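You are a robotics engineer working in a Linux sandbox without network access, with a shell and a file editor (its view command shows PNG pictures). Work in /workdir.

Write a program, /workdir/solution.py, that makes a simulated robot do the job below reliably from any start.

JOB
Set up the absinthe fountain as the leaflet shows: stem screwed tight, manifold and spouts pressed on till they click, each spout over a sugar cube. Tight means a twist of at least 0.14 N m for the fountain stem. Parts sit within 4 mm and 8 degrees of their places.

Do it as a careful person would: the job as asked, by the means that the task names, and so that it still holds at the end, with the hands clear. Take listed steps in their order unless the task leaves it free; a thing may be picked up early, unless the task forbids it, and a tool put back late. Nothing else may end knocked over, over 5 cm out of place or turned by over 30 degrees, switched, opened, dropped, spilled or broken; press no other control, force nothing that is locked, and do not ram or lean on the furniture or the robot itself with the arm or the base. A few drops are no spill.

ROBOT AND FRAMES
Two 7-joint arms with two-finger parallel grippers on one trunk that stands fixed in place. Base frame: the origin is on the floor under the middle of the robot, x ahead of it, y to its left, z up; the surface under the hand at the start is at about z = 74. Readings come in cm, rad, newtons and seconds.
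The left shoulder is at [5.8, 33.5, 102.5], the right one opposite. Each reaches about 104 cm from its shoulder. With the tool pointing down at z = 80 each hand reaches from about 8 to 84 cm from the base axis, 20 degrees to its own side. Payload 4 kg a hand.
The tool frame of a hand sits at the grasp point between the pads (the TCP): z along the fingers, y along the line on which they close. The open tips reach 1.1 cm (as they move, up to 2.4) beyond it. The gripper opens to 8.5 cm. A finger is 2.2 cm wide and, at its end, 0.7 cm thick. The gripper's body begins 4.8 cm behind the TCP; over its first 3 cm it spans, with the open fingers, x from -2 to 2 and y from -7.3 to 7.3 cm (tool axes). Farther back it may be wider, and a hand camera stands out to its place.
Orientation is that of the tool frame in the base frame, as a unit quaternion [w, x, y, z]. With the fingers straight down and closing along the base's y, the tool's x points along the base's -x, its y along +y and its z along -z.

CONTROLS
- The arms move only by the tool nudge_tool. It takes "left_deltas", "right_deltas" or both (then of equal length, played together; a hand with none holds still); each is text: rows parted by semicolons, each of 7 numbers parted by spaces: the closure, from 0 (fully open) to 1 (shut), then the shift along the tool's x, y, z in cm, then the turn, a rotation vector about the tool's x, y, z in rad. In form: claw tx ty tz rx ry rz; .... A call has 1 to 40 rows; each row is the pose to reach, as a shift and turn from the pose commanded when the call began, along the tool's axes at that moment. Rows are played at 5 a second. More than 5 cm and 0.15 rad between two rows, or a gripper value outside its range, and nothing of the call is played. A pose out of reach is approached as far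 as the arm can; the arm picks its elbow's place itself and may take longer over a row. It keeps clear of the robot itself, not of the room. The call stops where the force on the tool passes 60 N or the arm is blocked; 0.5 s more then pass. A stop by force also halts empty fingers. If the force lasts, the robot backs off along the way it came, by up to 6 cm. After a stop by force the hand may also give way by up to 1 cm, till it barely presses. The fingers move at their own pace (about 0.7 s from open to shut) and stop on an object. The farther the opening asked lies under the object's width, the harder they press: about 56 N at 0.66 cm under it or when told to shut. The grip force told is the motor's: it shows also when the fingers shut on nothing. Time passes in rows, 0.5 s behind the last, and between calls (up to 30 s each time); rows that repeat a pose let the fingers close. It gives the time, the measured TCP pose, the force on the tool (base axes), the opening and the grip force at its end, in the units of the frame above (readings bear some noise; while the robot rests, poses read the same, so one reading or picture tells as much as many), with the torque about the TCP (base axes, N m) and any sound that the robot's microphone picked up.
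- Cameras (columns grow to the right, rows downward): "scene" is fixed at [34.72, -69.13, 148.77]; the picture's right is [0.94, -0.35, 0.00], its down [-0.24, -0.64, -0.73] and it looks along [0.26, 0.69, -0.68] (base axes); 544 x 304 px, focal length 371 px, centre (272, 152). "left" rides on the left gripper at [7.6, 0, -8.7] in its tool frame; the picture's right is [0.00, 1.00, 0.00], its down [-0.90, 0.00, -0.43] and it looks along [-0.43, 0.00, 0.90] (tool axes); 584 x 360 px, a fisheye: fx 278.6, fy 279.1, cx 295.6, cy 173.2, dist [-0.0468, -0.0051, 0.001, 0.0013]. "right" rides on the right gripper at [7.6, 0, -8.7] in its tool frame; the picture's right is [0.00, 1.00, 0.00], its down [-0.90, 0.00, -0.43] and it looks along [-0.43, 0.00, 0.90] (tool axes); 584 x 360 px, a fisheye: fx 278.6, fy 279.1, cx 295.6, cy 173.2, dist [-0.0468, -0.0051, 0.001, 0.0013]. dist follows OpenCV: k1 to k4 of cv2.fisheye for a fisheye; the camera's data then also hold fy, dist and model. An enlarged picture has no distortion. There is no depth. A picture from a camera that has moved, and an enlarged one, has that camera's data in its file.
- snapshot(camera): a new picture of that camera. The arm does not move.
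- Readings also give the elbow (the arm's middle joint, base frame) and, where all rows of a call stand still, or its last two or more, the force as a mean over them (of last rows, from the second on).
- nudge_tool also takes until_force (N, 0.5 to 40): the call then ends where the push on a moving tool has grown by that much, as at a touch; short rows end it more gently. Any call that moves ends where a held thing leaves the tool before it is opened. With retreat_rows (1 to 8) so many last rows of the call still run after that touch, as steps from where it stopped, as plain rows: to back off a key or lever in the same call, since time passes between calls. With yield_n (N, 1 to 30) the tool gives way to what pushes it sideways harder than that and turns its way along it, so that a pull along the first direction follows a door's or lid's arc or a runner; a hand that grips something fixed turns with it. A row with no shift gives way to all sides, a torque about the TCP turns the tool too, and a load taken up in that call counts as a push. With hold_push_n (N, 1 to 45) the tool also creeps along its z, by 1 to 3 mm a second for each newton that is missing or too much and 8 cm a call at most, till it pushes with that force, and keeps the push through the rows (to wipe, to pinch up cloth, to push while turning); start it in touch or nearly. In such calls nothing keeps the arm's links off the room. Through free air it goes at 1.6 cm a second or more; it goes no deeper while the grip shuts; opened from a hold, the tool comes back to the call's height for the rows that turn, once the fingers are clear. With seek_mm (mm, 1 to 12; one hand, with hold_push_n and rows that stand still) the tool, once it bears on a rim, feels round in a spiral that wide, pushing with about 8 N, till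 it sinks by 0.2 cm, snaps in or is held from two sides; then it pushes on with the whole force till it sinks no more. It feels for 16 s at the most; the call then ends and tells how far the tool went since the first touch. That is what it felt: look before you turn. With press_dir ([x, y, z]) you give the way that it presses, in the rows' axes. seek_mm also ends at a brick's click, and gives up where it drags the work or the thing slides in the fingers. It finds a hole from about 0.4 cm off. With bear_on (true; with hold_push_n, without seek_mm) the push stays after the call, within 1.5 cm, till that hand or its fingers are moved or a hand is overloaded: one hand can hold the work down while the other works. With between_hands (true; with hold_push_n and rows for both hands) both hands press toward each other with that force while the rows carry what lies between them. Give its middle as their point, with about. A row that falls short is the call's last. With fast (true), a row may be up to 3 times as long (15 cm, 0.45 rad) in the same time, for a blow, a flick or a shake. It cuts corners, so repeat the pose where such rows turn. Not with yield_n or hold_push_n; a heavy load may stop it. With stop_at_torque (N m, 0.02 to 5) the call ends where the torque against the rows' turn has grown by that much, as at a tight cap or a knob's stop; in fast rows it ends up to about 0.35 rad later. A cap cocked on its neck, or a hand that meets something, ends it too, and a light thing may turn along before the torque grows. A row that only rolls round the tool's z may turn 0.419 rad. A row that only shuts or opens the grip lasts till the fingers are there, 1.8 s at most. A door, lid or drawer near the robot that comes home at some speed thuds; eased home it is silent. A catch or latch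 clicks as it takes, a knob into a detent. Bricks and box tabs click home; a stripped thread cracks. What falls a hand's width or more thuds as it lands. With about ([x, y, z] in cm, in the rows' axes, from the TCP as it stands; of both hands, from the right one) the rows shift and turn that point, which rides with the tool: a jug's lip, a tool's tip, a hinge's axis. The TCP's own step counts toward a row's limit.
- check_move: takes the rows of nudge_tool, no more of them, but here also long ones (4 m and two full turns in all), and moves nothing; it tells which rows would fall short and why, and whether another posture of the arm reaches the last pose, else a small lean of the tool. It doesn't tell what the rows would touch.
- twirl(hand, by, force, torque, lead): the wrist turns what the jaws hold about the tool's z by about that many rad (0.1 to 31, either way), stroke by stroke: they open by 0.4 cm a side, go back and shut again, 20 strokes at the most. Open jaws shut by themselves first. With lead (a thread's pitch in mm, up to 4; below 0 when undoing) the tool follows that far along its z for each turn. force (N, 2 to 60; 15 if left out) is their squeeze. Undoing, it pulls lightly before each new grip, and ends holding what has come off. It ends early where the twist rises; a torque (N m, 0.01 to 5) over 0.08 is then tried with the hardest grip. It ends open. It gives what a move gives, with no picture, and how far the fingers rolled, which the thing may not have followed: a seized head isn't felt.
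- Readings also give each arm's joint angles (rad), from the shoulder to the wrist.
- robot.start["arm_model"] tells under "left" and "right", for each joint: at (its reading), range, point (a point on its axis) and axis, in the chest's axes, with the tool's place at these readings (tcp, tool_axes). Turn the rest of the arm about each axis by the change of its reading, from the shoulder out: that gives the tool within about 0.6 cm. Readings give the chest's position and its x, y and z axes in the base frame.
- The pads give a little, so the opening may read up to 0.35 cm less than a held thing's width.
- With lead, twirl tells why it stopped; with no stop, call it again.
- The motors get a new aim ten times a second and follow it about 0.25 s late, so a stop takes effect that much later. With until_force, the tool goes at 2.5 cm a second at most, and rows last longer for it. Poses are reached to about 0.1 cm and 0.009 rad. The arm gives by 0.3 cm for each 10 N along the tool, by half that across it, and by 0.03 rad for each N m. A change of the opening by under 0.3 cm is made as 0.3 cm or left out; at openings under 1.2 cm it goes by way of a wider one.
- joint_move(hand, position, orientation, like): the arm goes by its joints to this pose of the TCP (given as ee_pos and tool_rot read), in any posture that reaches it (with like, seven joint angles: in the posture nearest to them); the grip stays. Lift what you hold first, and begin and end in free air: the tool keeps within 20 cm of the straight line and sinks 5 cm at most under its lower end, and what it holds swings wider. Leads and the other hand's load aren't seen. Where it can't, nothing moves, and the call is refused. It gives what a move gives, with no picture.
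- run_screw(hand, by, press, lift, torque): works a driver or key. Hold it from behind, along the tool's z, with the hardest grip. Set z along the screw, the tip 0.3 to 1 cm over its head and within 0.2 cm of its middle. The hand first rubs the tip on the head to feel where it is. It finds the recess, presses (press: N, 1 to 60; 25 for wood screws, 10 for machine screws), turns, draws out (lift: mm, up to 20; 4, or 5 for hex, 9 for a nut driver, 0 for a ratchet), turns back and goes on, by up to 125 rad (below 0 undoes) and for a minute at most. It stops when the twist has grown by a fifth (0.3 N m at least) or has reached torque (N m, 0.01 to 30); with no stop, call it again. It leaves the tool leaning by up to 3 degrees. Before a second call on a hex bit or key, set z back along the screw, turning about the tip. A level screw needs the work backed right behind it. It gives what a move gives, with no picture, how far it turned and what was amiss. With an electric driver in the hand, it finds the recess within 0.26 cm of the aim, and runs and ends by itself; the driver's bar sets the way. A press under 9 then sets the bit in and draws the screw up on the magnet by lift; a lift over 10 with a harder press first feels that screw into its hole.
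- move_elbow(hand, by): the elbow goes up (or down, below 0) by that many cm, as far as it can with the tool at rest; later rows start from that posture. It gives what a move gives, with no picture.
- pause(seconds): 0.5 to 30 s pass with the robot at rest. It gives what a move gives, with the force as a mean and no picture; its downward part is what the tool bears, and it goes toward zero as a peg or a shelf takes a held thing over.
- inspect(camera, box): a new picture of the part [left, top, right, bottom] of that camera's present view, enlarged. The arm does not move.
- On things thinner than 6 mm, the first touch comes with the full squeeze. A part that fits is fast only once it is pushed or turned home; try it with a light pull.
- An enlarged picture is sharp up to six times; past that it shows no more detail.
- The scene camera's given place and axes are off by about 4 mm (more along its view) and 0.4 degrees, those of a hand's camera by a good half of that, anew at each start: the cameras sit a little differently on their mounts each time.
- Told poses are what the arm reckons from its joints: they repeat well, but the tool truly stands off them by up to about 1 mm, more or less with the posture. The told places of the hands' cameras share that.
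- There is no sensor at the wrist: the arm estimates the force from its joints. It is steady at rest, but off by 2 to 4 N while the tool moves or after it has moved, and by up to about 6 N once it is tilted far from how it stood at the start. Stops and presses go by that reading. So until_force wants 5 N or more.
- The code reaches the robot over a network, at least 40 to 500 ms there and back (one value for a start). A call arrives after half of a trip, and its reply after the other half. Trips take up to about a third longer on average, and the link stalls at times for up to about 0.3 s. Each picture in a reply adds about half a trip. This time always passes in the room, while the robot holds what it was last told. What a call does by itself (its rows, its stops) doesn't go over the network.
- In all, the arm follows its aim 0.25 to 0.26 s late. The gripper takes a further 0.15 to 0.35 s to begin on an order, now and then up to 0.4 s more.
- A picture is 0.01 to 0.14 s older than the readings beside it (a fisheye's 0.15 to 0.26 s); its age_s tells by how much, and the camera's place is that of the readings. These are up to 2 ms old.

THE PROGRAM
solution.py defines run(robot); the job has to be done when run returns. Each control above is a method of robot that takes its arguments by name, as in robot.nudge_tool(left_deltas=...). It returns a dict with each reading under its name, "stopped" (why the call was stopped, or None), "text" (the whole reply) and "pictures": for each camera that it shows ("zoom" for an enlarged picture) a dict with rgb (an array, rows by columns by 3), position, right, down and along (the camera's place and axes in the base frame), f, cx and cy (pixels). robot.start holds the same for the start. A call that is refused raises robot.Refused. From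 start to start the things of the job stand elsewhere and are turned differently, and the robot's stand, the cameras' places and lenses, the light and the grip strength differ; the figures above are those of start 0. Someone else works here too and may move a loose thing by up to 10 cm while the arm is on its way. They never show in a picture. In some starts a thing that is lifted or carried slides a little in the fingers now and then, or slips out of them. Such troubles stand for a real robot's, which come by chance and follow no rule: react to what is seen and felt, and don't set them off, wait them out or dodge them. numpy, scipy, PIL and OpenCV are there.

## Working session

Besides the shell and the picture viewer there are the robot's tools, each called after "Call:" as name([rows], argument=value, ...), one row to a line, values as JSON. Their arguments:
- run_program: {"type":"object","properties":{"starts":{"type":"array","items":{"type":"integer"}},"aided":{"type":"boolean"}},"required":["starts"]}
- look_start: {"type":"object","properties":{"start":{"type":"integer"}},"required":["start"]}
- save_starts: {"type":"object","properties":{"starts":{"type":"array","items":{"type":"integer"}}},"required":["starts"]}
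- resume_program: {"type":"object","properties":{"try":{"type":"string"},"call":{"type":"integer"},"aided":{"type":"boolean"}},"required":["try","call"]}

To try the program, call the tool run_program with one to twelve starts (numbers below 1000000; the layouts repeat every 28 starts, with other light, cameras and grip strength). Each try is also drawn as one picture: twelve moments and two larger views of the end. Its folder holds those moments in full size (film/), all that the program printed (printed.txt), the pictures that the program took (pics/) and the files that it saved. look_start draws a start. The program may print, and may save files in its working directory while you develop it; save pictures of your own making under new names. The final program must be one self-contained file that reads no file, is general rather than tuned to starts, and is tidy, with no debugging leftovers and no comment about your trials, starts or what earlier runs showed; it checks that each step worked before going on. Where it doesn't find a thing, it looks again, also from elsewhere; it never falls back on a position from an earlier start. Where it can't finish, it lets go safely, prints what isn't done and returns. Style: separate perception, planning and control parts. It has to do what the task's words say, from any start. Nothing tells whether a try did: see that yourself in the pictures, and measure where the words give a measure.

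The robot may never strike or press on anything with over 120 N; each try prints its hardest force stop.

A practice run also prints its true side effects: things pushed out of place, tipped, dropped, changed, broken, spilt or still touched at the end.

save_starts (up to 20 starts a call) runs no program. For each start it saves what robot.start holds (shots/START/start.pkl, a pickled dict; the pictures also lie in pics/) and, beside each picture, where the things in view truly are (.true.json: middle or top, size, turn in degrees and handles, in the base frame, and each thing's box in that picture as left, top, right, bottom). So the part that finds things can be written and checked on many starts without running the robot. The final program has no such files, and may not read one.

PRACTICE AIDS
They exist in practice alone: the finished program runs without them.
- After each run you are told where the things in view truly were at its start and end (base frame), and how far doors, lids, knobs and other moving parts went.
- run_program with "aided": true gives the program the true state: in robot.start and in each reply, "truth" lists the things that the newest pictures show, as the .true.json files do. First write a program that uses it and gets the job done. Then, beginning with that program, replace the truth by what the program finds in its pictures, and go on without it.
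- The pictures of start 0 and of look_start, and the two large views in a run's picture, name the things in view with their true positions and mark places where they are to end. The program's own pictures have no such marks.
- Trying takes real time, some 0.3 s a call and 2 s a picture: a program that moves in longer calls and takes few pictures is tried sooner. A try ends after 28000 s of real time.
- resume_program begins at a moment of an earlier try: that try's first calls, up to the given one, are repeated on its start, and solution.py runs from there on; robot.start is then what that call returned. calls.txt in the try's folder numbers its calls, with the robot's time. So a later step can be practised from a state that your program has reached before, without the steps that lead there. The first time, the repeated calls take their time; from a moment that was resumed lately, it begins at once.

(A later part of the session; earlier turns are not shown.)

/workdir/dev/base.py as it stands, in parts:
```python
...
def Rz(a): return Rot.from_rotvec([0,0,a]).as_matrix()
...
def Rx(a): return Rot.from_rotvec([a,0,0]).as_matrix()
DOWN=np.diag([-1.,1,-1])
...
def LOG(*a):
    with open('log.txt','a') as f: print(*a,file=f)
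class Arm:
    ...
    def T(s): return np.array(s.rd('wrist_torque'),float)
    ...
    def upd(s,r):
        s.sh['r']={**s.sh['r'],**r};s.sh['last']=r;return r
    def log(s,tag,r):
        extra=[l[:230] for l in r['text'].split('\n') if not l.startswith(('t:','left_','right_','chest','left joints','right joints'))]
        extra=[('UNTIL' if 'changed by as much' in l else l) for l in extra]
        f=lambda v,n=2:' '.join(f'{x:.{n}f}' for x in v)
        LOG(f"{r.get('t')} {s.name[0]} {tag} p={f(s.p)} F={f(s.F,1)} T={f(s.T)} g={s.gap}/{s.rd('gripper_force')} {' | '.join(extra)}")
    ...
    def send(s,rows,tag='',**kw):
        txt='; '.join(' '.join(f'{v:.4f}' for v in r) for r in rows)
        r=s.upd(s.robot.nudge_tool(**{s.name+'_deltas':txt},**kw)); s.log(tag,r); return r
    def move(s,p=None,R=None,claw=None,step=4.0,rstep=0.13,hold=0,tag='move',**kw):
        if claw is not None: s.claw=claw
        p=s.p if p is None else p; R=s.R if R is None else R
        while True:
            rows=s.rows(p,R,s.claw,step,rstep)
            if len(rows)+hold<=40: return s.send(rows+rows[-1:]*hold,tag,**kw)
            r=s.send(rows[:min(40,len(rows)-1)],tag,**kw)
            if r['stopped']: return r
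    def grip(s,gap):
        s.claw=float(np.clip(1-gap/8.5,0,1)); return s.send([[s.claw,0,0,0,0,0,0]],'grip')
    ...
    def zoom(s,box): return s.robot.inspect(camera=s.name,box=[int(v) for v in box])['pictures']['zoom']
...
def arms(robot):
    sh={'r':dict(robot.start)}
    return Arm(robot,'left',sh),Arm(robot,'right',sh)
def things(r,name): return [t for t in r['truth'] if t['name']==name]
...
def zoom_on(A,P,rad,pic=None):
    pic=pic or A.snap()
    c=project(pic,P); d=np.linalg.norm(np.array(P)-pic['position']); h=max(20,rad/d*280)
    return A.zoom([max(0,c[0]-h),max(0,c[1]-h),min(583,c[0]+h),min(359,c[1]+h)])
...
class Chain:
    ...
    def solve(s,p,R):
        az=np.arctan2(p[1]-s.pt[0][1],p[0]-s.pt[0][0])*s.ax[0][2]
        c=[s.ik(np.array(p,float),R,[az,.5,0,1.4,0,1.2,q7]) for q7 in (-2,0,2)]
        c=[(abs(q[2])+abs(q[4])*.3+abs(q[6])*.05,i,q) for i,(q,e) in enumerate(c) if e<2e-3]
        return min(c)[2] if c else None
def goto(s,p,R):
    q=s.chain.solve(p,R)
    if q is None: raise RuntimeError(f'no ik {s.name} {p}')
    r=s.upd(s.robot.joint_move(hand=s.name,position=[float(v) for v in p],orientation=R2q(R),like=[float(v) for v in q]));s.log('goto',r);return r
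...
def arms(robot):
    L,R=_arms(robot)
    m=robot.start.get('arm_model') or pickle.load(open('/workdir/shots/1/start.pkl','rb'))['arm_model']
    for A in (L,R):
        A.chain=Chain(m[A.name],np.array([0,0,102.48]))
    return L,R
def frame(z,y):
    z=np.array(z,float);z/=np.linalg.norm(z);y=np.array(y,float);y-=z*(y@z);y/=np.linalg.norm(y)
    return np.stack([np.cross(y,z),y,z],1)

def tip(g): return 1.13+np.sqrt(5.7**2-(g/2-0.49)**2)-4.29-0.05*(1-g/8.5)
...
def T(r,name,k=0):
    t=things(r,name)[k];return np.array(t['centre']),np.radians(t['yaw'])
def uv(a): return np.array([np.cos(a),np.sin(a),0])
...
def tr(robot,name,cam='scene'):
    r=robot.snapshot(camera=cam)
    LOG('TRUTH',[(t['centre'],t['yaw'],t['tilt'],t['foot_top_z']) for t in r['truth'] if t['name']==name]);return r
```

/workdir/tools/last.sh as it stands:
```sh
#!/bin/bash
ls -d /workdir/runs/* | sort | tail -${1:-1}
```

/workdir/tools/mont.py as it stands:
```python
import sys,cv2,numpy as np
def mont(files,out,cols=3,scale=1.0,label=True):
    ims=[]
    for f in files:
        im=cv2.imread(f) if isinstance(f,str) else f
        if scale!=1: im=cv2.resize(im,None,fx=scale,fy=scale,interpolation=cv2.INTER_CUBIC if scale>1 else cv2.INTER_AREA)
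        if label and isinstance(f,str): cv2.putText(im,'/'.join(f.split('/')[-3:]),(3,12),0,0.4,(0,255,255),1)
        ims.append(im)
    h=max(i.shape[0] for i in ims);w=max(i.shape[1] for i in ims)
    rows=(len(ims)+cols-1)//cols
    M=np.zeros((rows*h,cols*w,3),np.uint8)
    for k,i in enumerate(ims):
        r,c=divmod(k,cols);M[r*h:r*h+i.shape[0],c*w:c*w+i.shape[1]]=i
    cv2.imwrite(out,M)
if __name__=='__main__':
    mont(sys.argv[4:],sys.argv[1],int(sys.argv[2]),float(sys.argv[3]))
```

```bash
cd /workdir; D=$(tools/last.sh); ls $D; cat $(find $D -name log.txt); python3 tools/mont.py tmp/m.png 3 0.8 $D/pics/*zoom.png $(ls $D/pics/*scene.png | tail -1) $(ls $D/pics/*right.png | tail -1)
```

```text
calls.txt
film
film.png
log.txt
pics
printed.txt
solution.py
1.3 l grip p=49.41 22.70 103.69 F=0.0 0.0 0.0 T=0.00 -0.02 -0.01 g=5.03/0.0 
14.8 l goto p=70.59 17.23 88.75 F=1.0 0.4 -0.1 T=-0.01 0.10 -0.05 g=5.03/0.1 
16.3 l move p=70.67 17.28 78.64 F=0.9 0.0 -0.1 T=0.04 -0.04 0.06 g=5.03/0.0 
17.4 l settle p=70.59 17.14 78.75 F=0.3 -0.5 -0.3 T=0.02 0.01 0.00 g=5.03/0.1 
18.5 l settle p=70.59 17.19 78.64 F=0.7 -0.1 0.2 T=-0.01 -0.07 0.01 g=5.03/0.0 
19.8 l move p=70.69 17.20 76.73 F=1.1 0.0 0.5 T=-0.11 0.08 0.20 g=5.03/0.1 
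21.5 l grip p=70.68 17.20 76.74 F=0.9 -0.2 0.5 T=-0.06 0.06 0.25 g=2.57/51.0 
23.2 l move p=70.59 17.25 91.64 F=1.3 0.0 -3.3 T=0.03 0.06 0.09 g=2.57/50.4 
TRUTH [([70.6, 16.4, 90.6], -92.0, 92, [88.5, 92.6])]
27.7 r goto p=44.98 -14.16 110.12 F=-0.8 -0.3 0.8 T=-0.17 -0.03 0.03 g=8.5/0.0 
29.4 r grip p=44.97 -14.14 110.12 F=-0.9 -0.4 0.8 T=-0.18 -0.04 0.02 g=5.03/0.0 
33.9 l goto p=44.98 -0.00 95.98 F=3.5 -0.7 -4.9 T=-0.14 0.28 -0.48 g=2.57/50.6 
TRUTH [([45.0, -1.4, 95.8], 90.0, 47, [90.2, 101.3])]
expected [45.    -1.342 95.79 ]
37.2 r move p=45.05 -5.57 99.95 F=-0.7 0.5 2.4 T=-0.16 -0.09 0.05 g=5.03/0.0 
38.3 r settle p=45.05 -5.67 100.10 F=-1.4 -0.1 0.8 T=-0.11 -0.13 -0.06 g=5.03/0.2 
39.5 r settle p=44.95 -5.50 100.00 F=-0.2 -0.9 1.8 T=-0.19 0.15 0.03 g=5.03/0.1 
41.7 r grip p=44.98 -5.52 100.02 F=-0.2 -1.1 1.9 T=-0.16 -0.06 -0.13 g=2.77/51.0 
44.0 l grip p=45.03 -0.01 96.02 F=2.7 0.3 -3.3 T=-0.34 0.19 -0.45 g=6.04/0.0 
45.5 l move p=44.94 7.09 103.05 F=2.5 -1.0 -1.8 T=-0.21 -0.07 -0.46 g=6.04/0.1 
TRUTH [([44.9, -2.0, 95.1], 90.0, 37, [89.0, 101.2])]
48.7 l move p=45.01 17.07 108.08 F=2.6 1.0 -4.0 T=-0.46 0.00 -0.60 g=6.04/0.1 
58.0 l goto p=45.02 34.97 104.96 F=1.3 -0.2 -0.8 T=-0.10 0.14 -0.06 g=6.04/0.1 
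68.8 r goto p=54.35 6.98 92.26 F=-0.1 -1.2 1.1 T=0.16 -0.11 0.01 g=2.77/50.5 
TRUTH [([53.5, 7.4, 86.3], -27.0, 9, [79.9, 92.7])]
77.2 l move p=50.73 19.46 87.65 F=2.2 0.4 -1.2 T=-0.09 -0.08 -0.14 g=6.04/0.0 left hand out of reach, approached as far as the arm can: row 22 (row 22: joint 7 at its end (1 is at the shoulder); short by 1.3 cm and 0.14 rad)
```

View /workdir/tmp/m.png

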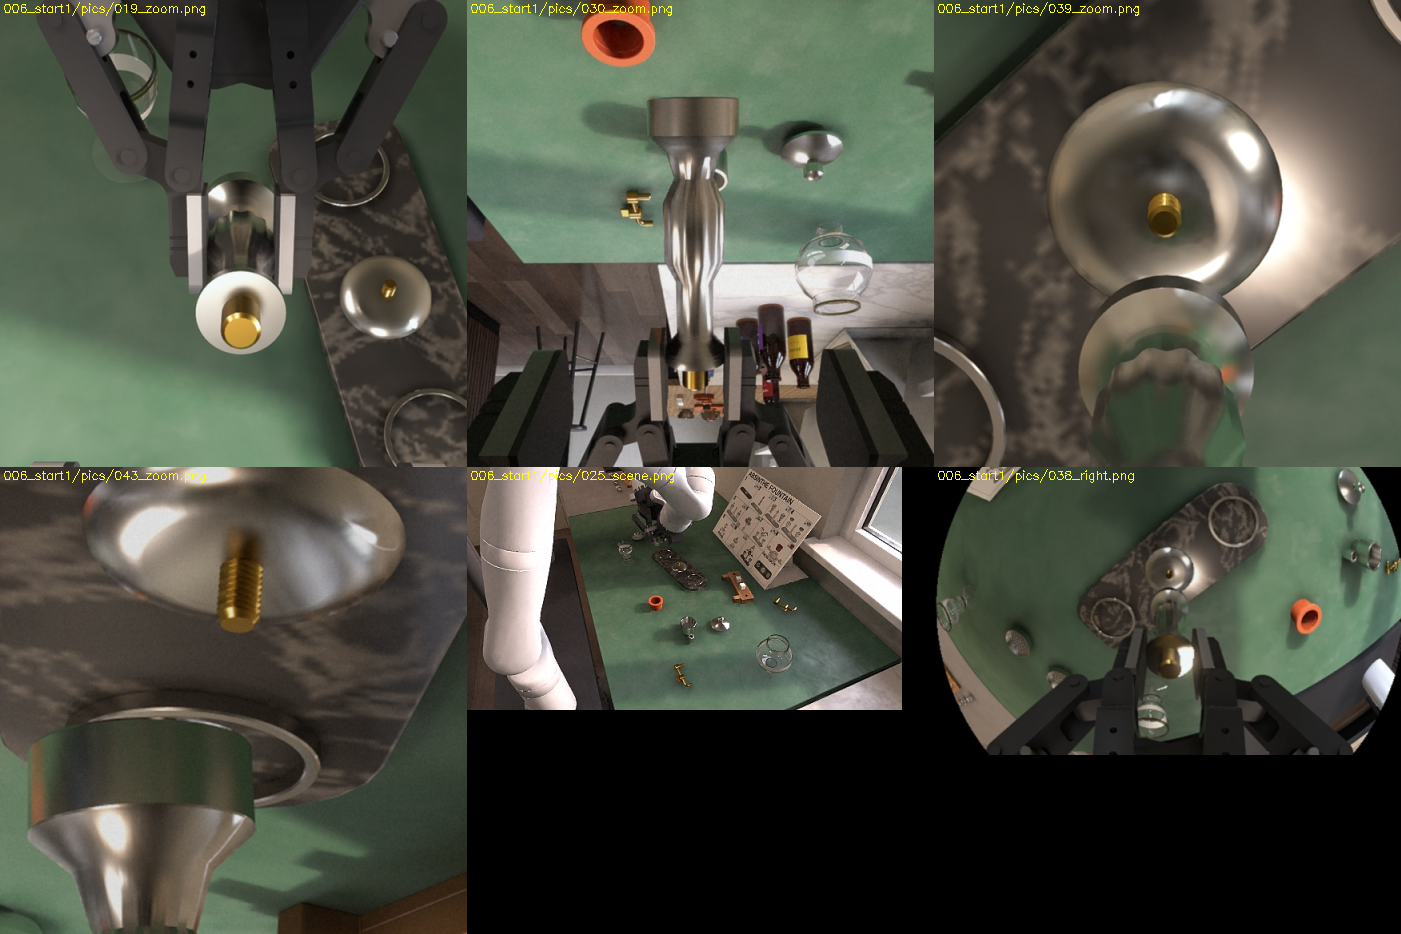

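```bash
cd /workdir; cat > dev/p4.py <<'E'
def run(robot):
    L,R=arms(robot);A,B=L,R;sA=1
    c,yaw=T(robot.start,'fountain stem');u=uv(yaw)
    bc,byaw=T(robot.start,'fountain base')
    g=c+u*(5.4-6.2);g[2]=74+0.25+tip(2.6)
    RA=frame(-Z,np.cross(-Z,-u))
    A.grip(5);A.goto(g+Z*12,RA);A.move(g+Z*2,RA);A.move(g,RA,step=1);A.grip(0)
    A.move(g+Z*15,RA)
    a=np.array([0,-sA,0.]);b=-Z
    H=np.array([45,0,98.])
    RA=Rx(np.radians(-2))@frame(a,np.cross(a,b));RB=frame(b,np.cross(b,a))
    B.goto(H-b*14+a*3,RB);B.grip(5)
    A.goto(H,RA)
    ctr=H+a*(g[2]-75.6)
    tr(robot,'fountain stem','right');LOG('expected',ctr-b*0.8)
    pb=ctr-b*(11.2-5.4)-b*0.0
    B.move(pb,RB);B.grip(0);robot.inspect(camera='scene',box=[130,0,330,160])
    A.grip(6);A.move(H-a*10,RA)
    tr(robot,'fountain stem','left');zoom_on(A,ctr,8)
    A.move(H-a*18+Z*5,RA)
    A.goto([45,35,105],Rz(1.5)@DOWN)
    RB=Rz(-5)@DOWN
    B.goto([bc[0],bc[1],77+11.2+3],RB)
    tr(robot,'fountain stem','right')
    B.move([bc[0],bc[1],77+11.2+0.5],RB)
    tr(robot,'fountain stem','right')
    B.move(B.p-Z*2.5,RB,step=0.1,until_force=6)
    tr(robot,'fountain stem','right')
    for k in range(3):
        B.send([[1,0,0,0,0,0,-0.3*i] for i in range(1,6)],'turn',hold_push_n=6)
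        tr(robot,'fountain stem','right')
E
cat dev/base.py dev/p4.py > solution.py; cat > tools/show.sh <<'E'
#!/bin/bash
cd /workdir; D=$(tools/last.sh); cat $D/log.txt | tail -${1:-100}; tail -5 $D/printed.txt; ls $D/pics/*zoom.png >/dev/null 2>&1 && python3 tools/mont.py tmp/m.png 3 ${2:-0.8} $(ls $D/pics/*zoom.png | tail -${3:-9})
E
chmod +x tools/show.sh
```

```text
(no output)
```

Call:
run_program(starts=[1], aided=true)

```text
start 1: the program ran to its end; ended at 85 s after 32 calls; force stops 0; side effects: fount stem is still touched; picture: runs/007_start1/film.png
truly, at the start (base frame, cm): fountain base middle [54.4, 7.0, 75.5], turned -76.0 degrees; absinthe glass middle [68.9, 43.5, 78.4], turned -64.0 degrees; sugar grille middle [55.7, 35.8, 74.8], turned 144.0 degrees; sugar cube middle [70.8, -9.7, 76.8], turned -106.0 degrees; absinthe glass middle [37.0, 18.7, 78.4], turned -70.0 degrees; sugar grille middle [45.5, 33.2, 74.8], turned 100.0 degrees; sugar cube middle [70.2, -13.4, 76.8], turned -92.0 degrees; drip spout middle [38.1, -36.7, 74.7], turned -89.0 degrees; drip spout middle [79.6, -25.5, 74.7], turned -63.0 degrees; rubber seal middle [40.0, -8.8, 75.5], turned 74.0 degrees; water globe middle [62.1, -43.1, 79.5], turned 165.0 degrees; fountain lid middle [56.0, -24.5, 76.0], turned 48.0 degrees; fountain stem middle [70.6, 16.4, 75.6], turned -92.0 degrees; manifold middle [45.5, -23.3, 76.5], turned -95.0 degrees; spout block middle [69.3, -11.4, 75.0], turned -99.0 degrees
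truly, at the end (base frame, cm): fountain base middle [54.4, 6.9, 75.5], turned -75.0 degrees; absinthe glass middle [68.9, 43.5, 78.4], turned -64.0 degrees; sugar grille middle [55.7, 35.8, 74.8], turned 144.0 degrees; sugar cube middle [70.8, -9.7, 76.8], turned -106.0 degrees; absinthe glass middle [37.0, 18.7, 78.4], turned -70.0 degrees; sugar grille middle [45.5, 33.2, 74.8], turned 100.0 degrees; sugar cube middle [70.2, -13.4, 76.8], turned -92.0 degrees; drip spout middle [38.1, -36.7, 74.7], turned -89.0 degrees; drip spout middle [79.6, -25.5, 74.7], turned -63.0 degrees; rubber seal middle [40.0, -8.8, 75.5], turned 74.0 degrees; water globe middle [62.1, -43.1, 79.5], turned 165.0 degrees; fountain lid middle [56.0, -24.5, 76.0], turned 48.0 degrees; fountain stem middle [54.5, 6.9, 82.4], turned 79.0 degrees; manifold middle [45.5, -23.3, 76.5], turned -95.0 degrees; spout block middle [69.3, -11.4, 75.0], turned -99.0 degrees; fountain leaflet middle [87.9, 5.0, 87.3], turned -90.0 degrees
```

```bash
cd /workdir; tools/show.sh 32 1; tail -3 $(tools/last.sh)/calls.txt
```

```text
1.3 l grip p=49.41 22.70 103.69 F=0.0 0.0 0.0 T=0.00 -0.02 -0.01 g=5.03/0.0 
14.8 l goto p=70.59 17.23 88.75 F=1.0 0.4 -0.1 T=-0.01 0.10 -0.05 g=5.03/0.1 
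16.3 l move p=70.67 17.28 78.64 F=0.9 0.0 -0.1 T=0.04 -0.04 0.06 g=5.03/0.0 
17.6 l move p=70.61 17.18 76.72 F=1.4 -0.3 0.0 T=-0.07 0.24 0.13 g=5.03/0.1 
19.8 l grip p=70.61 17.18 76.73 F=1.7 -0.4 -0.3 T=0.00 0.29 0.12 g=2.57/50.6 
21.7 l move p=70.60 17.10 91.66 F=0.4 -0.6 -1.3 T=-0.11 0.11 -0.02 g=2.57/50.6 
36.4 r goto p=44.96 -3.01 112.04 F=-0.9 0.7 1.2 T=0.11 -0.16 0.19 g=8.5/0.0 
37.9 r grip p=44.97 -3.01 112.03 F=-0.6 0.7 1.3 T=0.11 -0.11 0.20 g=5.03/0.0 
44.7 l goto p=44.98 0.01 97.97 F=3.6 -1.1 -7.0 T=-0.63 -0.30 -0.89 g=2.57/50.7 
TRUTH [([45.0, -1.1, 98.8], 91.0, 1, [92.6, 105.0])]
expected [45.    -1.097 98.8  ]
46.8 r move p=45.02 -1.01 103.78 F=0.6 -2.9 2.6 T=0.36 0.00 0.15 g=5.03/0.0 
48.5 r grip p=45.03 -1.04 103.81 F=0.5 -3.0 3.2 T=0.39 0.01 0.14 g=2.77/50.9 
50.7 l grip p=45.00 0.01 97.99 F=2.9 -0.8 -4.4 T=-0.57 -0.24 -0.81 g=6.04/0.1 
52.2 l move p=45.01 10.03 98.07 F=3.9 -2.1 -4.5 T=-0.75 -0.24 -0.95 g=6.04/0.2 
TRUTH [([45.1, -1.1, 98.7], 91.0, 1, [92.5, 104.9])]
55.5 l move p=45.08 18.00 102.95 F=2.4 -0.3 -4.8 T=-0.70 -0.18 -0.74 g=6.04/0.0 
62.4 l goto p=45.00 34.95 104.98 F=0.4 1.0 -0.4 T=-0.17 -0.20 -0.16 g=6.04/0.1 
65.2 r goto p=54.38 7.01 91.14 F=-0.4 -0.2 0.6 T=-0.02 -0.01 0.12 g=2.77/50.4 
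TRUTH [([54.4, 6.9, 86.2], 75.0, 0, [80.0, 92.4])]
67.0 r move p=54.45 6.93 88.77 F=-1.0 0.3 1.3 T=-0.01 -0.23 0.21 g=2.77/50.8 
TRUTH [([54.4, 6.9, 83.8], 75.0, 0, [77.6, 90.0])]
72.9 r move p=54.34 7.03 87.40 F=-0.8 0.6 0.6 T=-0.06 -0.05 0.10 g=2.77/50.9 UNTIL
TRUTH [([54.3, 6.9, 82.4], 75.0, 0, [76.2, 88.6])]
76.7 r turn p=54.49 6.90 87.18 F=-1.5 -0.4 4.5 T=-0.04 -0.01 -0.47 g=2.73/50.9 
TRUTH [([54.4, 6.9, 82.4], 79.0, 0, [76.2, 88.6])]
80.6 r turn p=54.49 7.04 86.95 F=-1.9 -0.7 8.0 T=-0.16 -0.38 -0.61 g=2.65/50.4 
TRUTH [([54.4, 6.9, 82.4], 79.0, 0, [76.2, 88.6])]
84.3 r turn p=54.46 6.89 86.73 F=-3.5 -1.3 5.7 T=-0.17 -0.37 -0.45 g=2.73/50.4 
TRUTH [([54.5, 6.9, 82.4], 79.0, 0, [76.2, 88.6])]
30 81.0 s snapshot
31 84.3 s nudge_tool
32 84.7 s snapshot
```

View /workdir/tmp/m.png

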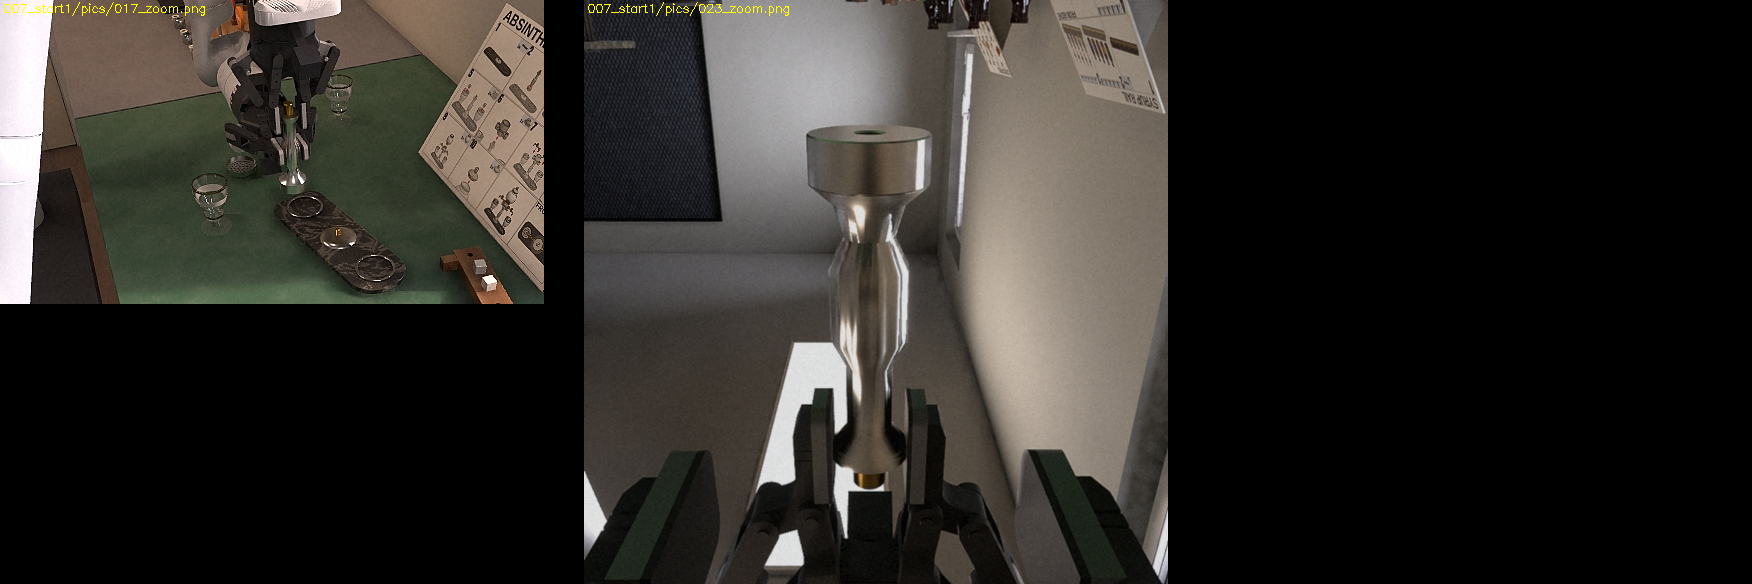

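```bash
cd /workdir; sed -n 24,27p runs/007_start1/calls.txt; cat >> dev/base.py <<'E'
def call(s,name,**kw):
    r=s.upd(getattr(s.robot,name)(**kw));s.log(name,r);return r
Arm.call=call
E
cat > dev/p5.py <<'E'
def run(robot):
    LOG(robot.start.keys())
    L,R=arms(robot);B=R;B.claw=1
    B.call('pause',seconds=0.5)
    for k in range(8):
        r=B.call('twirl',hand='right',by=3.14,force=20,torque=0.2,lead=1.25)
        LOG(r['stopped'],{k:v for k,v in r.items() if not k.startswith(('left','right','chest','truth','text','pic'))})
        r2=tr(robot,'fountain stem','right');LOG(T(r2,'fountain base'))
        if r['stopped']:break
E
cat dev/base.py dev/p5.py > solution.py
```

```text
24 67.3 s snapshot
25 72.9 s nudge_tool
26 73.3 s snapshot
27 76.7 s nudge_tool
```

Call:
resume_program(try="007_start1", call=25, aided=true)

```text
start 1: the program ran to its end; ended at 213 s after 13 calls; force stops 0; side effects: none; picture: runs/008_start1/film.png
truly, at the start (base frame, cm): fountain base middle [54.4, 7.0, 75.5], turned -76.0 degrees; absinthe glass middle [68.9, 43.5, 78.4], turned -64.0 degrees; sugar grille middle [55.7, 35.8, 74.8], turned 144.0 degrees; sugar cube middle [70.8, -9.7, 76.8], turned -106.0 degrees; absinthe glass middle [37.0, 18.7, 78.4], turned -70.0 degrees; sugar grille middle [45.5, 33.2, 74.8], turned 100.0 degrees; sugar cube middle [70.2, -13.4, 76.8], turned -92.0 degrees; drip spout middle [38.1, -36.7, 74.7], turned -89.0 degrees; drip spout middle [79.6, -25.5, 74.7], turned -63.0 degrees; rubber seal middle [40.0, -8.8, 75.5], turned 74.0 degrees; water globe middle [62.1, -43.1, 79.5], turned 165.0 degrees; fountain lid middle [56.0, -24.5, 76.0], turned 48.0 degrees; fountain stem middle [70.6, 16.4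, 75.6], turned -92.0 degrees; manifold middle [45.5, -23.3, 76.5], turned -95.0 degrees; spout block middle [69.3, -11.4, 75.0], turned -99.0 degrees
truly, at the end (base frame, cm): fountain base middle [54.3, 6.9, 75.5], turned -76.0 degrees; absinthe glass middle [68.9, 43.5, 78.4], turned -64.0 degrees; sugar grille middle [55.7, 35.8, 74.8], turned 144.0 degrees; sugar cube middle [70.8, -9.7, 76.8], turned -106.0 degrees; absinthe glass middle [37.0, 18.7, 78.4], turned -70.0 degrees; sugar grille middle [45.5, 33.2, 74.8], turned 100.0 degrees; sugar cube middle [70.2, -13.4, 76.8], turned -92.0 degrees; drip spout middle [38.1, -36.7, 74.7], turned -89.0 degrees; drip spout middle [79.6, -25.5, 74.7], turned -63.0 degrees; rubber seal middle [40.0, -8.8, 75.5], turned 74.0 degrees; water globe middle [62.1, -43.1, 79.5], turned 165.0 degrees; fountain lid middle [56.0, -24.5, 76.0], turned 48.0 degrees; fountain stem middle [54.3, 6.9, 82.0], turned 81.0 degrees; manifold middle [45.5, -23.3, 76.5], turned -95.0 degrees; spout block middle [69.3, -11.4, 75.0], turned -99.0 degrees; fountain leaflet middle [87.9, 5.0, 87.3], turned -90.0 degrees
```

```bash
cd /workdir; tools/show.sh 32 1
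```

```text
dict_keys(['stopped', 'text', 't', 'left_ee_pos', 'left_tool_rot', 'left_contact_force', 'left_wrist_torque', 'left_finger_gap', 'left_gripper_force', 'left_joint angles', 'left_elbow', 'right_ee_pos', 'right_tool_rot', 'right_contact_force', 'right_wrist_torque', 'right_finger_gap', 'right_gripper_force', 'right_joint angles', 'right_elbow', "right joints allow a turn about the tool's z of", 'chest position', 'chest axes', 'stopped in row 22 (right hand)', 'truth', 'pictures', 'arm_model'])
74.3 r pause p=54.38 7.03 87.43 F=-2.1 0.8 0.6 T=-0.08 -0.05 0.09 g=2.77/51.2 
100.5 r twirl p=54.31 6.88 87.31 F=-0.8 -0.5 1.0 T=-0.05 -0.28 0.29 g=4.13/0.1 fingers rolled: 3.142 | strokes: 3
None {'stopped': None, 't': 100.5, 'fingers rolled': 3.142, 'strokes': 3}
TRUTH [([54.3, 6.9, 82.3], -105.0, 0, [76.1, 88.5])]
(array([54.3,  6.9, 75.5]), np.float64(-1.3264502315156905))
126.2 r twirl p=54.34 6.94 87.32 F=-0.5 -0.7 0.8 T=0.13 -0.20 0.14 g=4.13/0.1 fingers rolled: 3.142 | strokes: 3
None {'stopped': None, 't': 126.2, 'fingers rolled': 3.142, 'strokes': 3}
TRUTH [([54.3, 6.9, 82.3], 74.0, 0, [76.1, 88.5])]
(array([54.3,  6.9, 75.5]), np.float64(-1.3264502315156905))
145.9 r twirl p=54.33 6.92 87.29 F=-0.8 0.0 0.7 T=-0.04 -0.32 0.29 g=4.13/0.1 fingers rolled: 3.142 | strokes: 2
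None {'stopped': None, 't': 145.9, 'fingers rolled': 3.142, 'strokes': 2}
TRUTH [([54.3, 6.9, 82.2], -105.0, 0, [76.0, 88.4])]
(array([54.3,  6.9, 75.5]), np.float64(-1.3264502315156905))
165.5 r twirl p=54.29 6.96 87.24 F=0.3 -0.8 0.3 T=-0.11 -0.01 0.04 g=4.13/0.1 fingers rolled: 3.142 | strokes: 2
None {'stopped': None, 't': 165.5, 'fingers rolled': 3.142, 'strokes': 2}
TRUTH [([54.3, 6.9, 82.1], 75.0, 0, [75.9, 88.3])]
(array([54.3,  6.9, 75.5]), np.float64(-1.3264502315156905))
185.2 r twirl p=54.30 6.97 87.19 F=0.0 -0.8 0.8 T=-0.21 -0.09 0.08 g=4.13/0.0 fingers rolled: 3.142 | strokes: 2
None {'stopped': None, 't': 185.2, 'fingers rolled': 3.142, 'strokes': 2}
TRUTH [([54.3, 6.9, 82.1], -105.0, 0, [75.9, 88.3])]
(array([54.3,  6.9, 75.5]), np.float64(-1.3264502315156905))
212.5 r twirl p=54.30 6.95 87.09 F=0.1 0.7 1.4 T=-0.04 -0.02 0.08 g=4.1/0.2 fingers rolled: 2.478 | strokes: 3 | stopped: the twist at the wrist rose to the torque asked for
the twist at the wrist rose to the torque asked for {'stopped': 'the twist at the wrist rose to the torque asked for', 't': 212.5, 'fingers rolled': 2.478, 'strokes': 3}
TRUTH [([54.3, 6.9, 82.0], 81.0, 0, [75.8, 88.2])]
(array([54.3,  6.9, 75.5]), np.float64(-1.3264502315156905))
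```

```bash
cd /workdir
tail -6 runs/008_start1/calls.txt; cat > dev/p5.py <<'E'
def run(robot):
    L,R=arms(robot);B=R;B.claw=1
    for tq in (0.05,0.1,0.14,0.2,0.25,0.3,0.4,0.5,0.7):
        r=B.call('twirl',hand='right',by=3.14 if tq<0.06 else 1.0,force=20,torque=tq,lead=1.25)
        r2=robot.snapshot(camera='right');LOG(tq,[(t['name'],t['centre'],t['yaw']) for t in r2['truth'] if t['name'] in('fountain base','fountain stem')])
E
cat dev/base.py dev/p5.py > solution.py
```

```text
33 165.5 s twirl
34 165.9 s snapshot
35 185.2 s twirl
36 185.6 s snapshot
37 212.5 s twirl
38 212.9 s snapshot
```

Call:
resume_program(try="008_start1", call=36, aided=true)

```text
start 1: the program ran to its end; ended at 320 s after 18 calls; force stops 0; side effects: none; picture: runs/009_start1/film.png
truly, at the start (base frame, cm): fountain base middle [54.4, 7.0, 75.5], turned -76.0 degrees; absinthe glass middle [68.9, 43.5, 78.4], turned -64.0 degrees; sugar grille middle [55.7, 35.8, 74.8], turned 144.0 degrees; sugar cube middle [70.8, -9.7, 76.8], turned -106.0 degrees; absinthe glass middle [37.0, 18.7, 78.4], turned -70.0 degrees; sugar grille middle [45.5, 33.2, 74.8], turned 100.0 degrees; sugar cube middle [70.2, -13.4, 76.8], turned -92.0 degrees; drip spout middle [38.1, -36.7, 74.7], turned -89.0 degrees; drip spout middle [79.6, -25.5, 74.7], turned -63.0 degrees; rubber seal middle [40.0, -8.8, 75.5], turned 74.0 degrees; water globe middle [62.1, -43.1, 79.5], turned 165.0 degrees; fountain lid middle [56.0, -24.5, 76.0], turned 48.0 degrees; fountain stem middle [70.6, 16.4, 75.6], turned -92.0 degrees; manifold middle [45.5, -23.3, 76.5], turned -95.0 degrees; spout block middle [69.3, -11.4, 75.0], turned -99.0 degrees
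truly, at the end (base frame, cm): fountain base middle [54.3, 6.9, 75.5], turned -77.0 degrees; absinthe glass middle [68.9, 43.5, 78.4], turned -64.0 degrees; sugar grille middle [55.7, 35.8, 74.8], turned 144.0 degrees; sugar cube middle [70.8, -9.7, 76.8], turned -106.0 degrees; absinthe glass middle [37.0, 18.7, 78.4], turned -70.0 degrees; sugar grille middle [45.5, 33.2, 74.8], turned 100.0 degrees; sugar cube middle [70.2, -13.4, 76.8], turned -92.0 degrees; drip spout middle [38.1, -36.7, 74.7], turned -89.0 degrees; drip spout middle [79.6, -25.5, 74.7], turned -63.0 degrees; rubber seal middle [40.0, -8.8, 75.5], turned 74.0 degrees; water globe middle [62.1, -43.1, 79.5], turned 165.0 degrees; fountain lid middle [56.0, -24.5, 76.0], turned 48.0 degrees; fountain stem middle [54.3, 6.9, 82.0], turned 74.0 degrees; manifold middle [45.5, -23.3, 76.5], turned -95.0 degrees; spout block middle [69.3, -11.4, 75.0], turned -99.0 degrees; fountain leaflet middle [87.9, 5.0, 87.3], turned -90.0 degrees
```

```bash
cd /workdir; tools/show.sh 32 1
```

```text
216.7 r twirl p=54.32 6.93 87.13 F=-0.7 -1.2 0.3 T=0.14 -0.22 0.23 g=4.1/0.0 fingers rolled: 2.478 | strokes: 3 | stopped: the twist at the wrist rose to the torque asked for
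0.05 [('fountain base', [54.3, 6.9, 75.5], -76.0), ('fountain stem', [54.3, 6.9, 82.0], 98.0)]
229.6 r twirl p=54.33 6.93 87.16 F=0.3 0.0 2.0 T=-0.16 0.01 0.11 g=4.02/0.1 fingers rolled: 0.035 | strokes: 2 | stopped: the twist at the wrist rose to the torque asked for
0.1 [('fountain base', [54.3, 6.9, 75.5], -76.0), ('fountain stem', [54.3, 6.9, 82.0], 93.0)]
242.7 r twirl p=54.33 6.91 87.20 F=0.3 -2.2 1.1 T=0.38 -0.16 0.36 g=4.13/0.1 fingers rolled: 0.035 | strokes: 2 | stopped: the twist at the wrist rose to the torque asked for
0.14 [('fountain base', [54.3, 6.9, 75.5], -76.0), ('fountain stem', [54.3, 6.9, 82.0], 87.0)]
255.8 r twirl p=54.32 6.92 87.22 F=-1.1 -0.8 1.0 T=0.29 -0.30 0.09 g=4.13/0.1 fingers rolled: 0.017 | strokes: 2 | stopped: the twist at the wrist rose to the torque asked for
0.2 [('fountain base', [54.3, 6.9, 75.5], -76.0), ('fountain stem', [54.3, 6.9, 82.0], 80.0)]
269.0 r twirl p=54.30 6.94 87.24 F=0.6 -0.1 1.4 T=-0.08 0.00 0.17 g=4.13/0.0 fingers rolled: 0.017 | strokes: 2 | stopped: the twist at the wrist rose to the torque asked for
0.25 [('fountain base', [54.3, 6.9, 75.5], -76.0), ('fountain stem', [54.3, 6.9, 82.0], 77.0)]
282.2 r twirl p=54.32 6.96 87.26 F=0.2 0.1 0.1 T=-0.22 -0.17 0.11 g=4.13/0.1 fingers rolled: 0.017 | strokes: 2 | stopped: the twist at the wrist rose to the torque asked for
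0.3 [('fountain base', [54.3, 6.9, 75.5], -76.0), ('fountain stem', [54.3, 6.9, 82.0], 76.0)]
295.5 r twirl p=54.31 6.98 87.28 F=-0.7 -1.2 1.0 T=0.08 -0.33 0.22 g=4.13/0.1 fingers rolled: 0.017 | strokes: 2 | stopped: the twist at the wrist rose to the torque asked for
0.4 [('fountain base', [54.3, 6.9, 75.5], -76.0), ('fountain stem', [54.3, 6.9, 82.0], 76.0)]
309.2 r twirl p=54.28 7.04 87.28 F=-0.4 -0.1 0.1 T=0.04 -0.08 0.10 g=4.13/0.0 fingers rolled: 0.035 | strokes: 2 | stopped: the twist at the wrist rose to the torque asked for
0.5 [('fountain base', [54.3, 6.9, 75.5], -76.0), ('fountain stem', [54.3, 6.9, 82.0], 75.0)]
319.2 r twirl p=54.36 7.03 87.26 F=0.0 -0.3 0.4 T=-0.16 -0.16 0.11 g=4.13/0.1 fingers rolled: 0.995 | strokes: 1
0.7 [('fountain base', [54.3, 6.9, 75.5], -77.0), ('fountain stem', [54.3, 6.9, 82.0], 74.0)]
```

```bash
cd /workdir
cat >> dev/base.py <<'E'
def yawR(A,p,yaws):
    best=None
    for y in yaws:
        q=A.chain.solve(p,Rz(y)@DOWN)
        if q is not None:
            c=abs(q[2])*5+abs(q[6])
            if best is None or c<best[0]: best=(c,y)
    return best[1]
def cur(robot,name,near,cams=('scene','left','right')):
    for cam in cams:
        ts=things(robot.snapshot(camera=cam),name)
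        ts=[t for t in ts if np.linalg.norm(np.array(t['centre'][:2])-near[:2])<4]
        if ts: LOG('TRUTH',name,[(t['centre'],t['yaw'],t['tilt'],t['foot_top_z']) for t in ts]);return ts[0]
def pick(A,c,ztip,w,yaw,squeeze,open_=None,high=100):
    RA=Rz(yaw)@DOWN;g=np.array([c[0],c[1],ztip+tip(w)])
    A.grip(open_ or min(8.5,w+2.5));A.goto([c[0],c[1],high],RA);A.move(g+Z*2,RA);A.move(g,RA,step=1);A.grip(max(0,w-squeeze))
    A.move([c[0],c[1],high],RA);return g
E
cat > dev/p5.py <<'E'
def run(robot):
    L,R=arms(robot);R.claw=0.5
    R.move(R.p+Z*15);R.goto([40,-35,105],Rz(-2)@DOWN)
    bc=np.array([54.3,6.9,0]);by=np.radians(-76);pi=np.pi
    ends=[bc+10*uv(by),bc-10*uv(by)]
    for c,e in zip(([37.0,18.7],[68.9,43.5]),ends):
        y=yawR(L,[*e[:2],90],[by,by+pi])
        g=pick(L,c,82.8-2.4,5.6,y,0.3)
        L.goto([*e[:2],100],L.R);L.move([*e[:2],g[2]+2.5]);L.move([*e[:2],g[2]],step=0.2,until_force=5)
        L.grip(7.5);L.move(L.p+Z*12);cur(robot,'absinthe glass',e,('left',))
    for c,e in zip(([45.5,33.2],[55.7,35.8]),ends):
        y=yawR(L,[*e[:2],90],[by,by+pi])
        g=pick(L,c,74.75,5.7,y,0.3)
        L.goto([*e[:2],100],L.R);L.move([*e[:2],g[2]+11]);L.move([*e[:2],g[2]+8],step=0.2,until_force=5)
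        L.grip(7.5);L.move(L.p+Z*12);cur(robot,'sugar grille',e,('left',))
    L.goto([45,40,105],Rz(1.5)@DOWN)
    for (c,cy),e in zip((([70.8,-9.7],-106),([70.2,-13.4],-92)),ends):
        y=yawR(R,[*c,80],np.radians([cy,cy+180]))
        g=pick(R,c,76.3,1.6,y,0.15,high=95)
        y=yawR(R,[*e[:2],90],[by,by+pi])
        R.goto([*e[:2],97],Rz(y)@DOWN);R.move([*e[:2],g[2]+9.5]);R.move([*e[:2],g[2]+6.5],step=0.2,until_force=5)
        R.grip(2.2);R.move(R.p+Z*12);cur(robot,'sugar cube',e,('right',))
    my=np.radians(-95)
    y=yawR(R,[45.5,-23.3,80],[my,my+pi])
    g=pick(R,[45.5,-23.3],77.0,4.8,y,1,high=98)
    y=yawR(R,[*bc[:2],95],[by,by+pi])
    R.goto([*bc[:2],98],Rz(y)@DOWN);R.move([*bc[:2],g[2]+14.8]);cur(robot,'manifold',bc,('right',))
    R.move([*bc[:2],g[2]+12.5],step=0.1,until_force=6);cur(robot,'manifold',bc,('right',))
    for f in (10,20,30,40):
        R.send([[R.claw,0,0,0,0,0,0]]*8,f'push{f}',hold_push_n=f);cur(robot,'manifold',bc,('right',))
    R.grip(7);R.move(R.p+Z*10);cur(robot,'manifold',bc,('right',))
    zoom_on(R,bc+Z*88,14)
E
cat dev/base.py dev/p5.py > solution.py
```

```text
(no output)
```

Call:
resume_program(try="008_start1", call=38, aided=true)

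```text
start 1: the program ran to its end; ended at 411 s after 99 calls; force stops 0; side effects: none; picture: runs/010_start1/film.png
truly, at the start (base frame, cm): fountain base middle [54.4, 7.0, 75.5], turned -76.0 degrees; absinthe glass middle [68.9, 43.5, 78.4], turned -64.0 degrees; sugar grille middle [55.7, 35.8, 74.8], turned 144.0 degrees; sugar cube middle [70.8, -9.7, 76.8], turned -106.0 degrees; absinthe glass middle [37.0, 18.7, 78.4], turned -70.0 degrees; sugar grille middle [45.5, 33.2, 74.8], turned 100.0 degrees; sugar cube middle [70.2, -13.4, 76.8], turned -92.0 degrees; drip spout middle [38.1, -36.7, 74.7], turned -89.0 degrees; drip spout middle [79.6, -25.5, 74.7], turned -63.0 degrees; rubber seal middle [40.0, -8.8, 75.5], turned 74.0 degrees; water globe middle [62.1, -43.1, 79.5], turned 165.0 degrees; fountain lid middle [56.0, -24.5, 76.0], turned 48.0 degrees; fountain stem middle [70.6, 16.4, 75.6], turned -92.0 degrees; manifold middle [45.5, -23.3, 76.5], turned -95.0 degrees; spout block middle [69.3, -11.4, 75.0], turned -99.0 degrees
truly, at the end (base frame, cm): fountain base middle [54.3, 6.9, 75.5], turned -76.0 degrees; absinthe glass middle [52.0, 16.3, 79.9], turned -64.0 degrees; sugar grille middle [52.3, 15.7, 84.4], turned 145.0 degrees; sugar cube middle [56.6, -2.6, 85.1], turned -78.0 degrees; absinthe glass middle [56.8, -2.4, 79.8], turned -73.0 degrees; sugar grille middle [57.0, -1.8, 84.4], turned 98.0 degrees; sugar cube middle [52.2, 16.2, 85.1], turned -74.0 degrees; drip spout middle [38.1, -36.7, 74.7], turned -89.0 degrees; drip spout middle [79.6, -25.5, 74.7], turned -63.0 degrees; rubber seal middle [40.0, -8.8, 75.5], turned 74.0 degrees; water globe middle [62.1, -43.1, 79.5], turned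 165.0 degrees; fountain lid middle [56.0, -24.5, 76.0], turned 48.0 degrees; fountain stem middle [54.3, 6.9, 82.0], turned 81.0 degrees; manifold middle [54.4, 6.9, 89.5], turned -77.0 degrees; spout block middle [69.3, -11.4, 75.0], turned -99.0 degrees; fountain leaflet middle [87.9, 5.0, 87.3], turned -90.0 degrees
```

```bash
cd /workdir; tools/show.sh 200 1 | grep -E "grip|UNTIL|TRUTH|push|Error|reach|ound" | cut -c1-200; tail -2 $(tools/last.sh)/calls.txt
```

```text
225.1 l grip p=45.02 34.99 104.98 F=1.0 0.2 -0.3 T=-0.12 0.10 -0.04 g=8.15/0.0 
233.3 l grip p=37.07 18.68 82.49 F=0.8 0.5 0.6 T=-0.05 -0.11 0.13 g=5.58/19.4 
243.1 l move p=56.75 -2.78 84.19 F=2.6 0.4 0.5 T=-0.02 0.45 0.14 g=5.58/19.0 UNTIL
244.6 l grip p=56.75 -2.78 84.19 F=2.7 0.3 0.4 T=0.02 0.45 0.14 g=7.49/0.0 
TRUTH absinthe glass [([56.8, -2.4, 79.8], -73.0, 6, [75.1, 84.6])]
248.3 l grip p=56.70 -2.81 96.14 F=1.3 0.4 0.1 T=-0.18 0.13 0.02 g=8.07/0.1 
256.9 l grip p=68.99 43.50 82.39 F=1.8 0.0 0.6 T=-0.08 0.20 0.08 g=5.5/19.3 
265.7 l move p=51.89 16.58 84.33 F=1.0 -0.3 -0.3 T=-0.03 0.32 0.18 g=5.5/20.4 UNTIL
267.4 l grip p=51.90 16.57 84.33 F=1.0 -0.3 -0.3 T=-0.03 0.31 0.19 g=7.53/0.0 
TRUTH absinthe glass [([52.0, 16.2, 79.9], -65.0, 7, [75.2, 84.6])]
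271.2 l grip p=51.87 16.57 96.29 F=0.7 1.7 0.5 T=-0.40 0.05 -0.01 g=8.23/0.1 
278.9 l grip p=45.52 33.17 76.86 F=0.6 0.8 2.6 T=0.09 0.16 0.22 g=5.69/18.3 
288.6 l move p=56.75 -2.83 87.24 F=0.5 1.9 0.0 T=-0.33 0.17 0.04 g=5.69/18.8 UNTIL
290.2 l grip p=56.68 -2.78 87.24 F=0.6 1.2 0.1 T=-0.13 0.08 0.14 g=7.49/0.0 
TRUTH sugar grille [([56.8, -2.2, 84.9], 98.0, 19, [82.8, 86.9])]
293.9 l grip p=56.70 -2.81 99.21 F=1.4 0.2 0.4 T=0.07 0.09 0.08 g=8.19/0.1 
302.2 l grip p=55.72 35.76 76.80 F=1.4 0.3 0.4 T=-0.07 0.30 0.11 g=5.66/18.6 
311.8 l move p=51.90 16.57 87.13 F=1.6 0.3 1.5 T=-0.20 0.29 0.14 g=5.62/18.3 UNTIL
313.3 l grip p=51.82 16.58 87.16 F=1.5 1.2 -0.1 T=-0.18 0.30 0.04 g=7.53/0.0 
TRUTH sugar grille [([52.2, 16.0, 84.9], 148.0, 21, [82.7, 87.1])]
320.6 r grip p=39.94 -34.98 105.01 F=-0.4 0.0 0.4 T=0.03 -0.15 0.22 g=4.1/0.0 
330.4 r grip p=70.73 -9.70 78.79 F=0.2 0.6 2.7 T=-0.11 -0.15 0.06 g=1.6/18.1 
340.2 r move p=56.66 -2.87 87.97 F=-0.2 0.6 2.5 T=-0.14 0.10 0.12 g=1.6/18.3 UNTIL
342.0 r grip p=56.65 -2.86 87.98 F=-0.2 0.6 1.8 T=-0.10 0.07 0.13 g=2.18/0.0 
TRUTH sugar cube [([56.6, -2.6, 85.1], -78.0, 6, [84.2, 86.1])]
345.8 r grip p=56.63 -2.80 99.91 F=-0.7 0.0 2.2 T=-0.17 -0.17 -0.04 g=4.13/0.1 
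352.5 r grip p=70.19 -13.36 78.82 F=-0.6 -0.7 1.8 T=-0.02 0.00 0.07 g=1.6/17.7 
361.6 r move p=51.89 16.68 87.36 F=-1.5 -0.9 1.9 T=0.03 -0.19 0.09 g=1.6/17.2 UNTIL
363.1 r grip p=51.91 16.68 87.37 F=-0.1 -0.3 0.4 T=-0.07 -0.09 0.07 g=2.18/0.0 
TRUTH sugar cube [([52.2, 16.2, 85.1], -74.0, 7, [84.2, 86.0])]
367.1 r grip p=51.86 16.57 99.31 F=-1.2 0.2 2.2 T=-0.14 -0.30 0.04 g=7.37/0.1 
377.1 r grip p=45.54 -23.32 79.26 F=-1.4 0.2 1.3 T=-0.06 -0.27 0.20 g=4.8/48.1 
TRUTH manifold [([54.3, 7.0, 91.3], -76.0, 0, [88.8, 93.8])]
391.4 r move p=54.35 6.91 92.22 F=-0.5 -0.8 1.7 T=0.00 -0.13 0.23 g=4.8/47.8 UNTIL
TRUTH manifold [([54.3, 6.9, 89.5], -76.0, 0, [87.0, 92.0])]
394.4 r push10 p=54.38 6.92 92.21 F=-1.5 -2.0 8.4 T=-0.09 -0.02 0.22 g=4.8/48.0 
TRUTH manifold [([54.4, 7.0, 89.5], -76.0, 0, [87.0, 92.0])]
397.5 r push20 p=54.38 6.92 92.20 F=-2.9 -4.3 17.8 T=-0.15 0.13 0.23 g=4.8/47.7 
TRUTH manifold [([54.4, 7.0, 89.4], -76.0, 0, [86.9, 92.0])]
400.5 r push30 p=54.38 6.95 91.89 F=-6.7 -4.8 26.3 T=-0.28 -0.05 0.12 g=4.8/48.0 
TRUTH manifold [([54.4, 7.0, 89.4], -77.0, 0, [86.9, 91.9])]
403.6 r push40 p=54.36 6.98 91.55 F=-9.3 -6.6 37.4 T=-0.44 0.13 0.16 g=4.8/48.2 
TRUTH manifold [([54.4, 7.0, 89.4], -77.0, 0, [86.9, 91.9])]
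407.5 r grip p=54.35 6.96 91.43 F=0.0 0.2 1.4 T=0.03 -0.14 0.10 g=6.98/0.0 
TRUTH manifold [([54.4, 6.9, 89.5], -77.0, 0, [87.0, 92.0])]
136 410.1 s snapshot
137 410.6 s inspect
```

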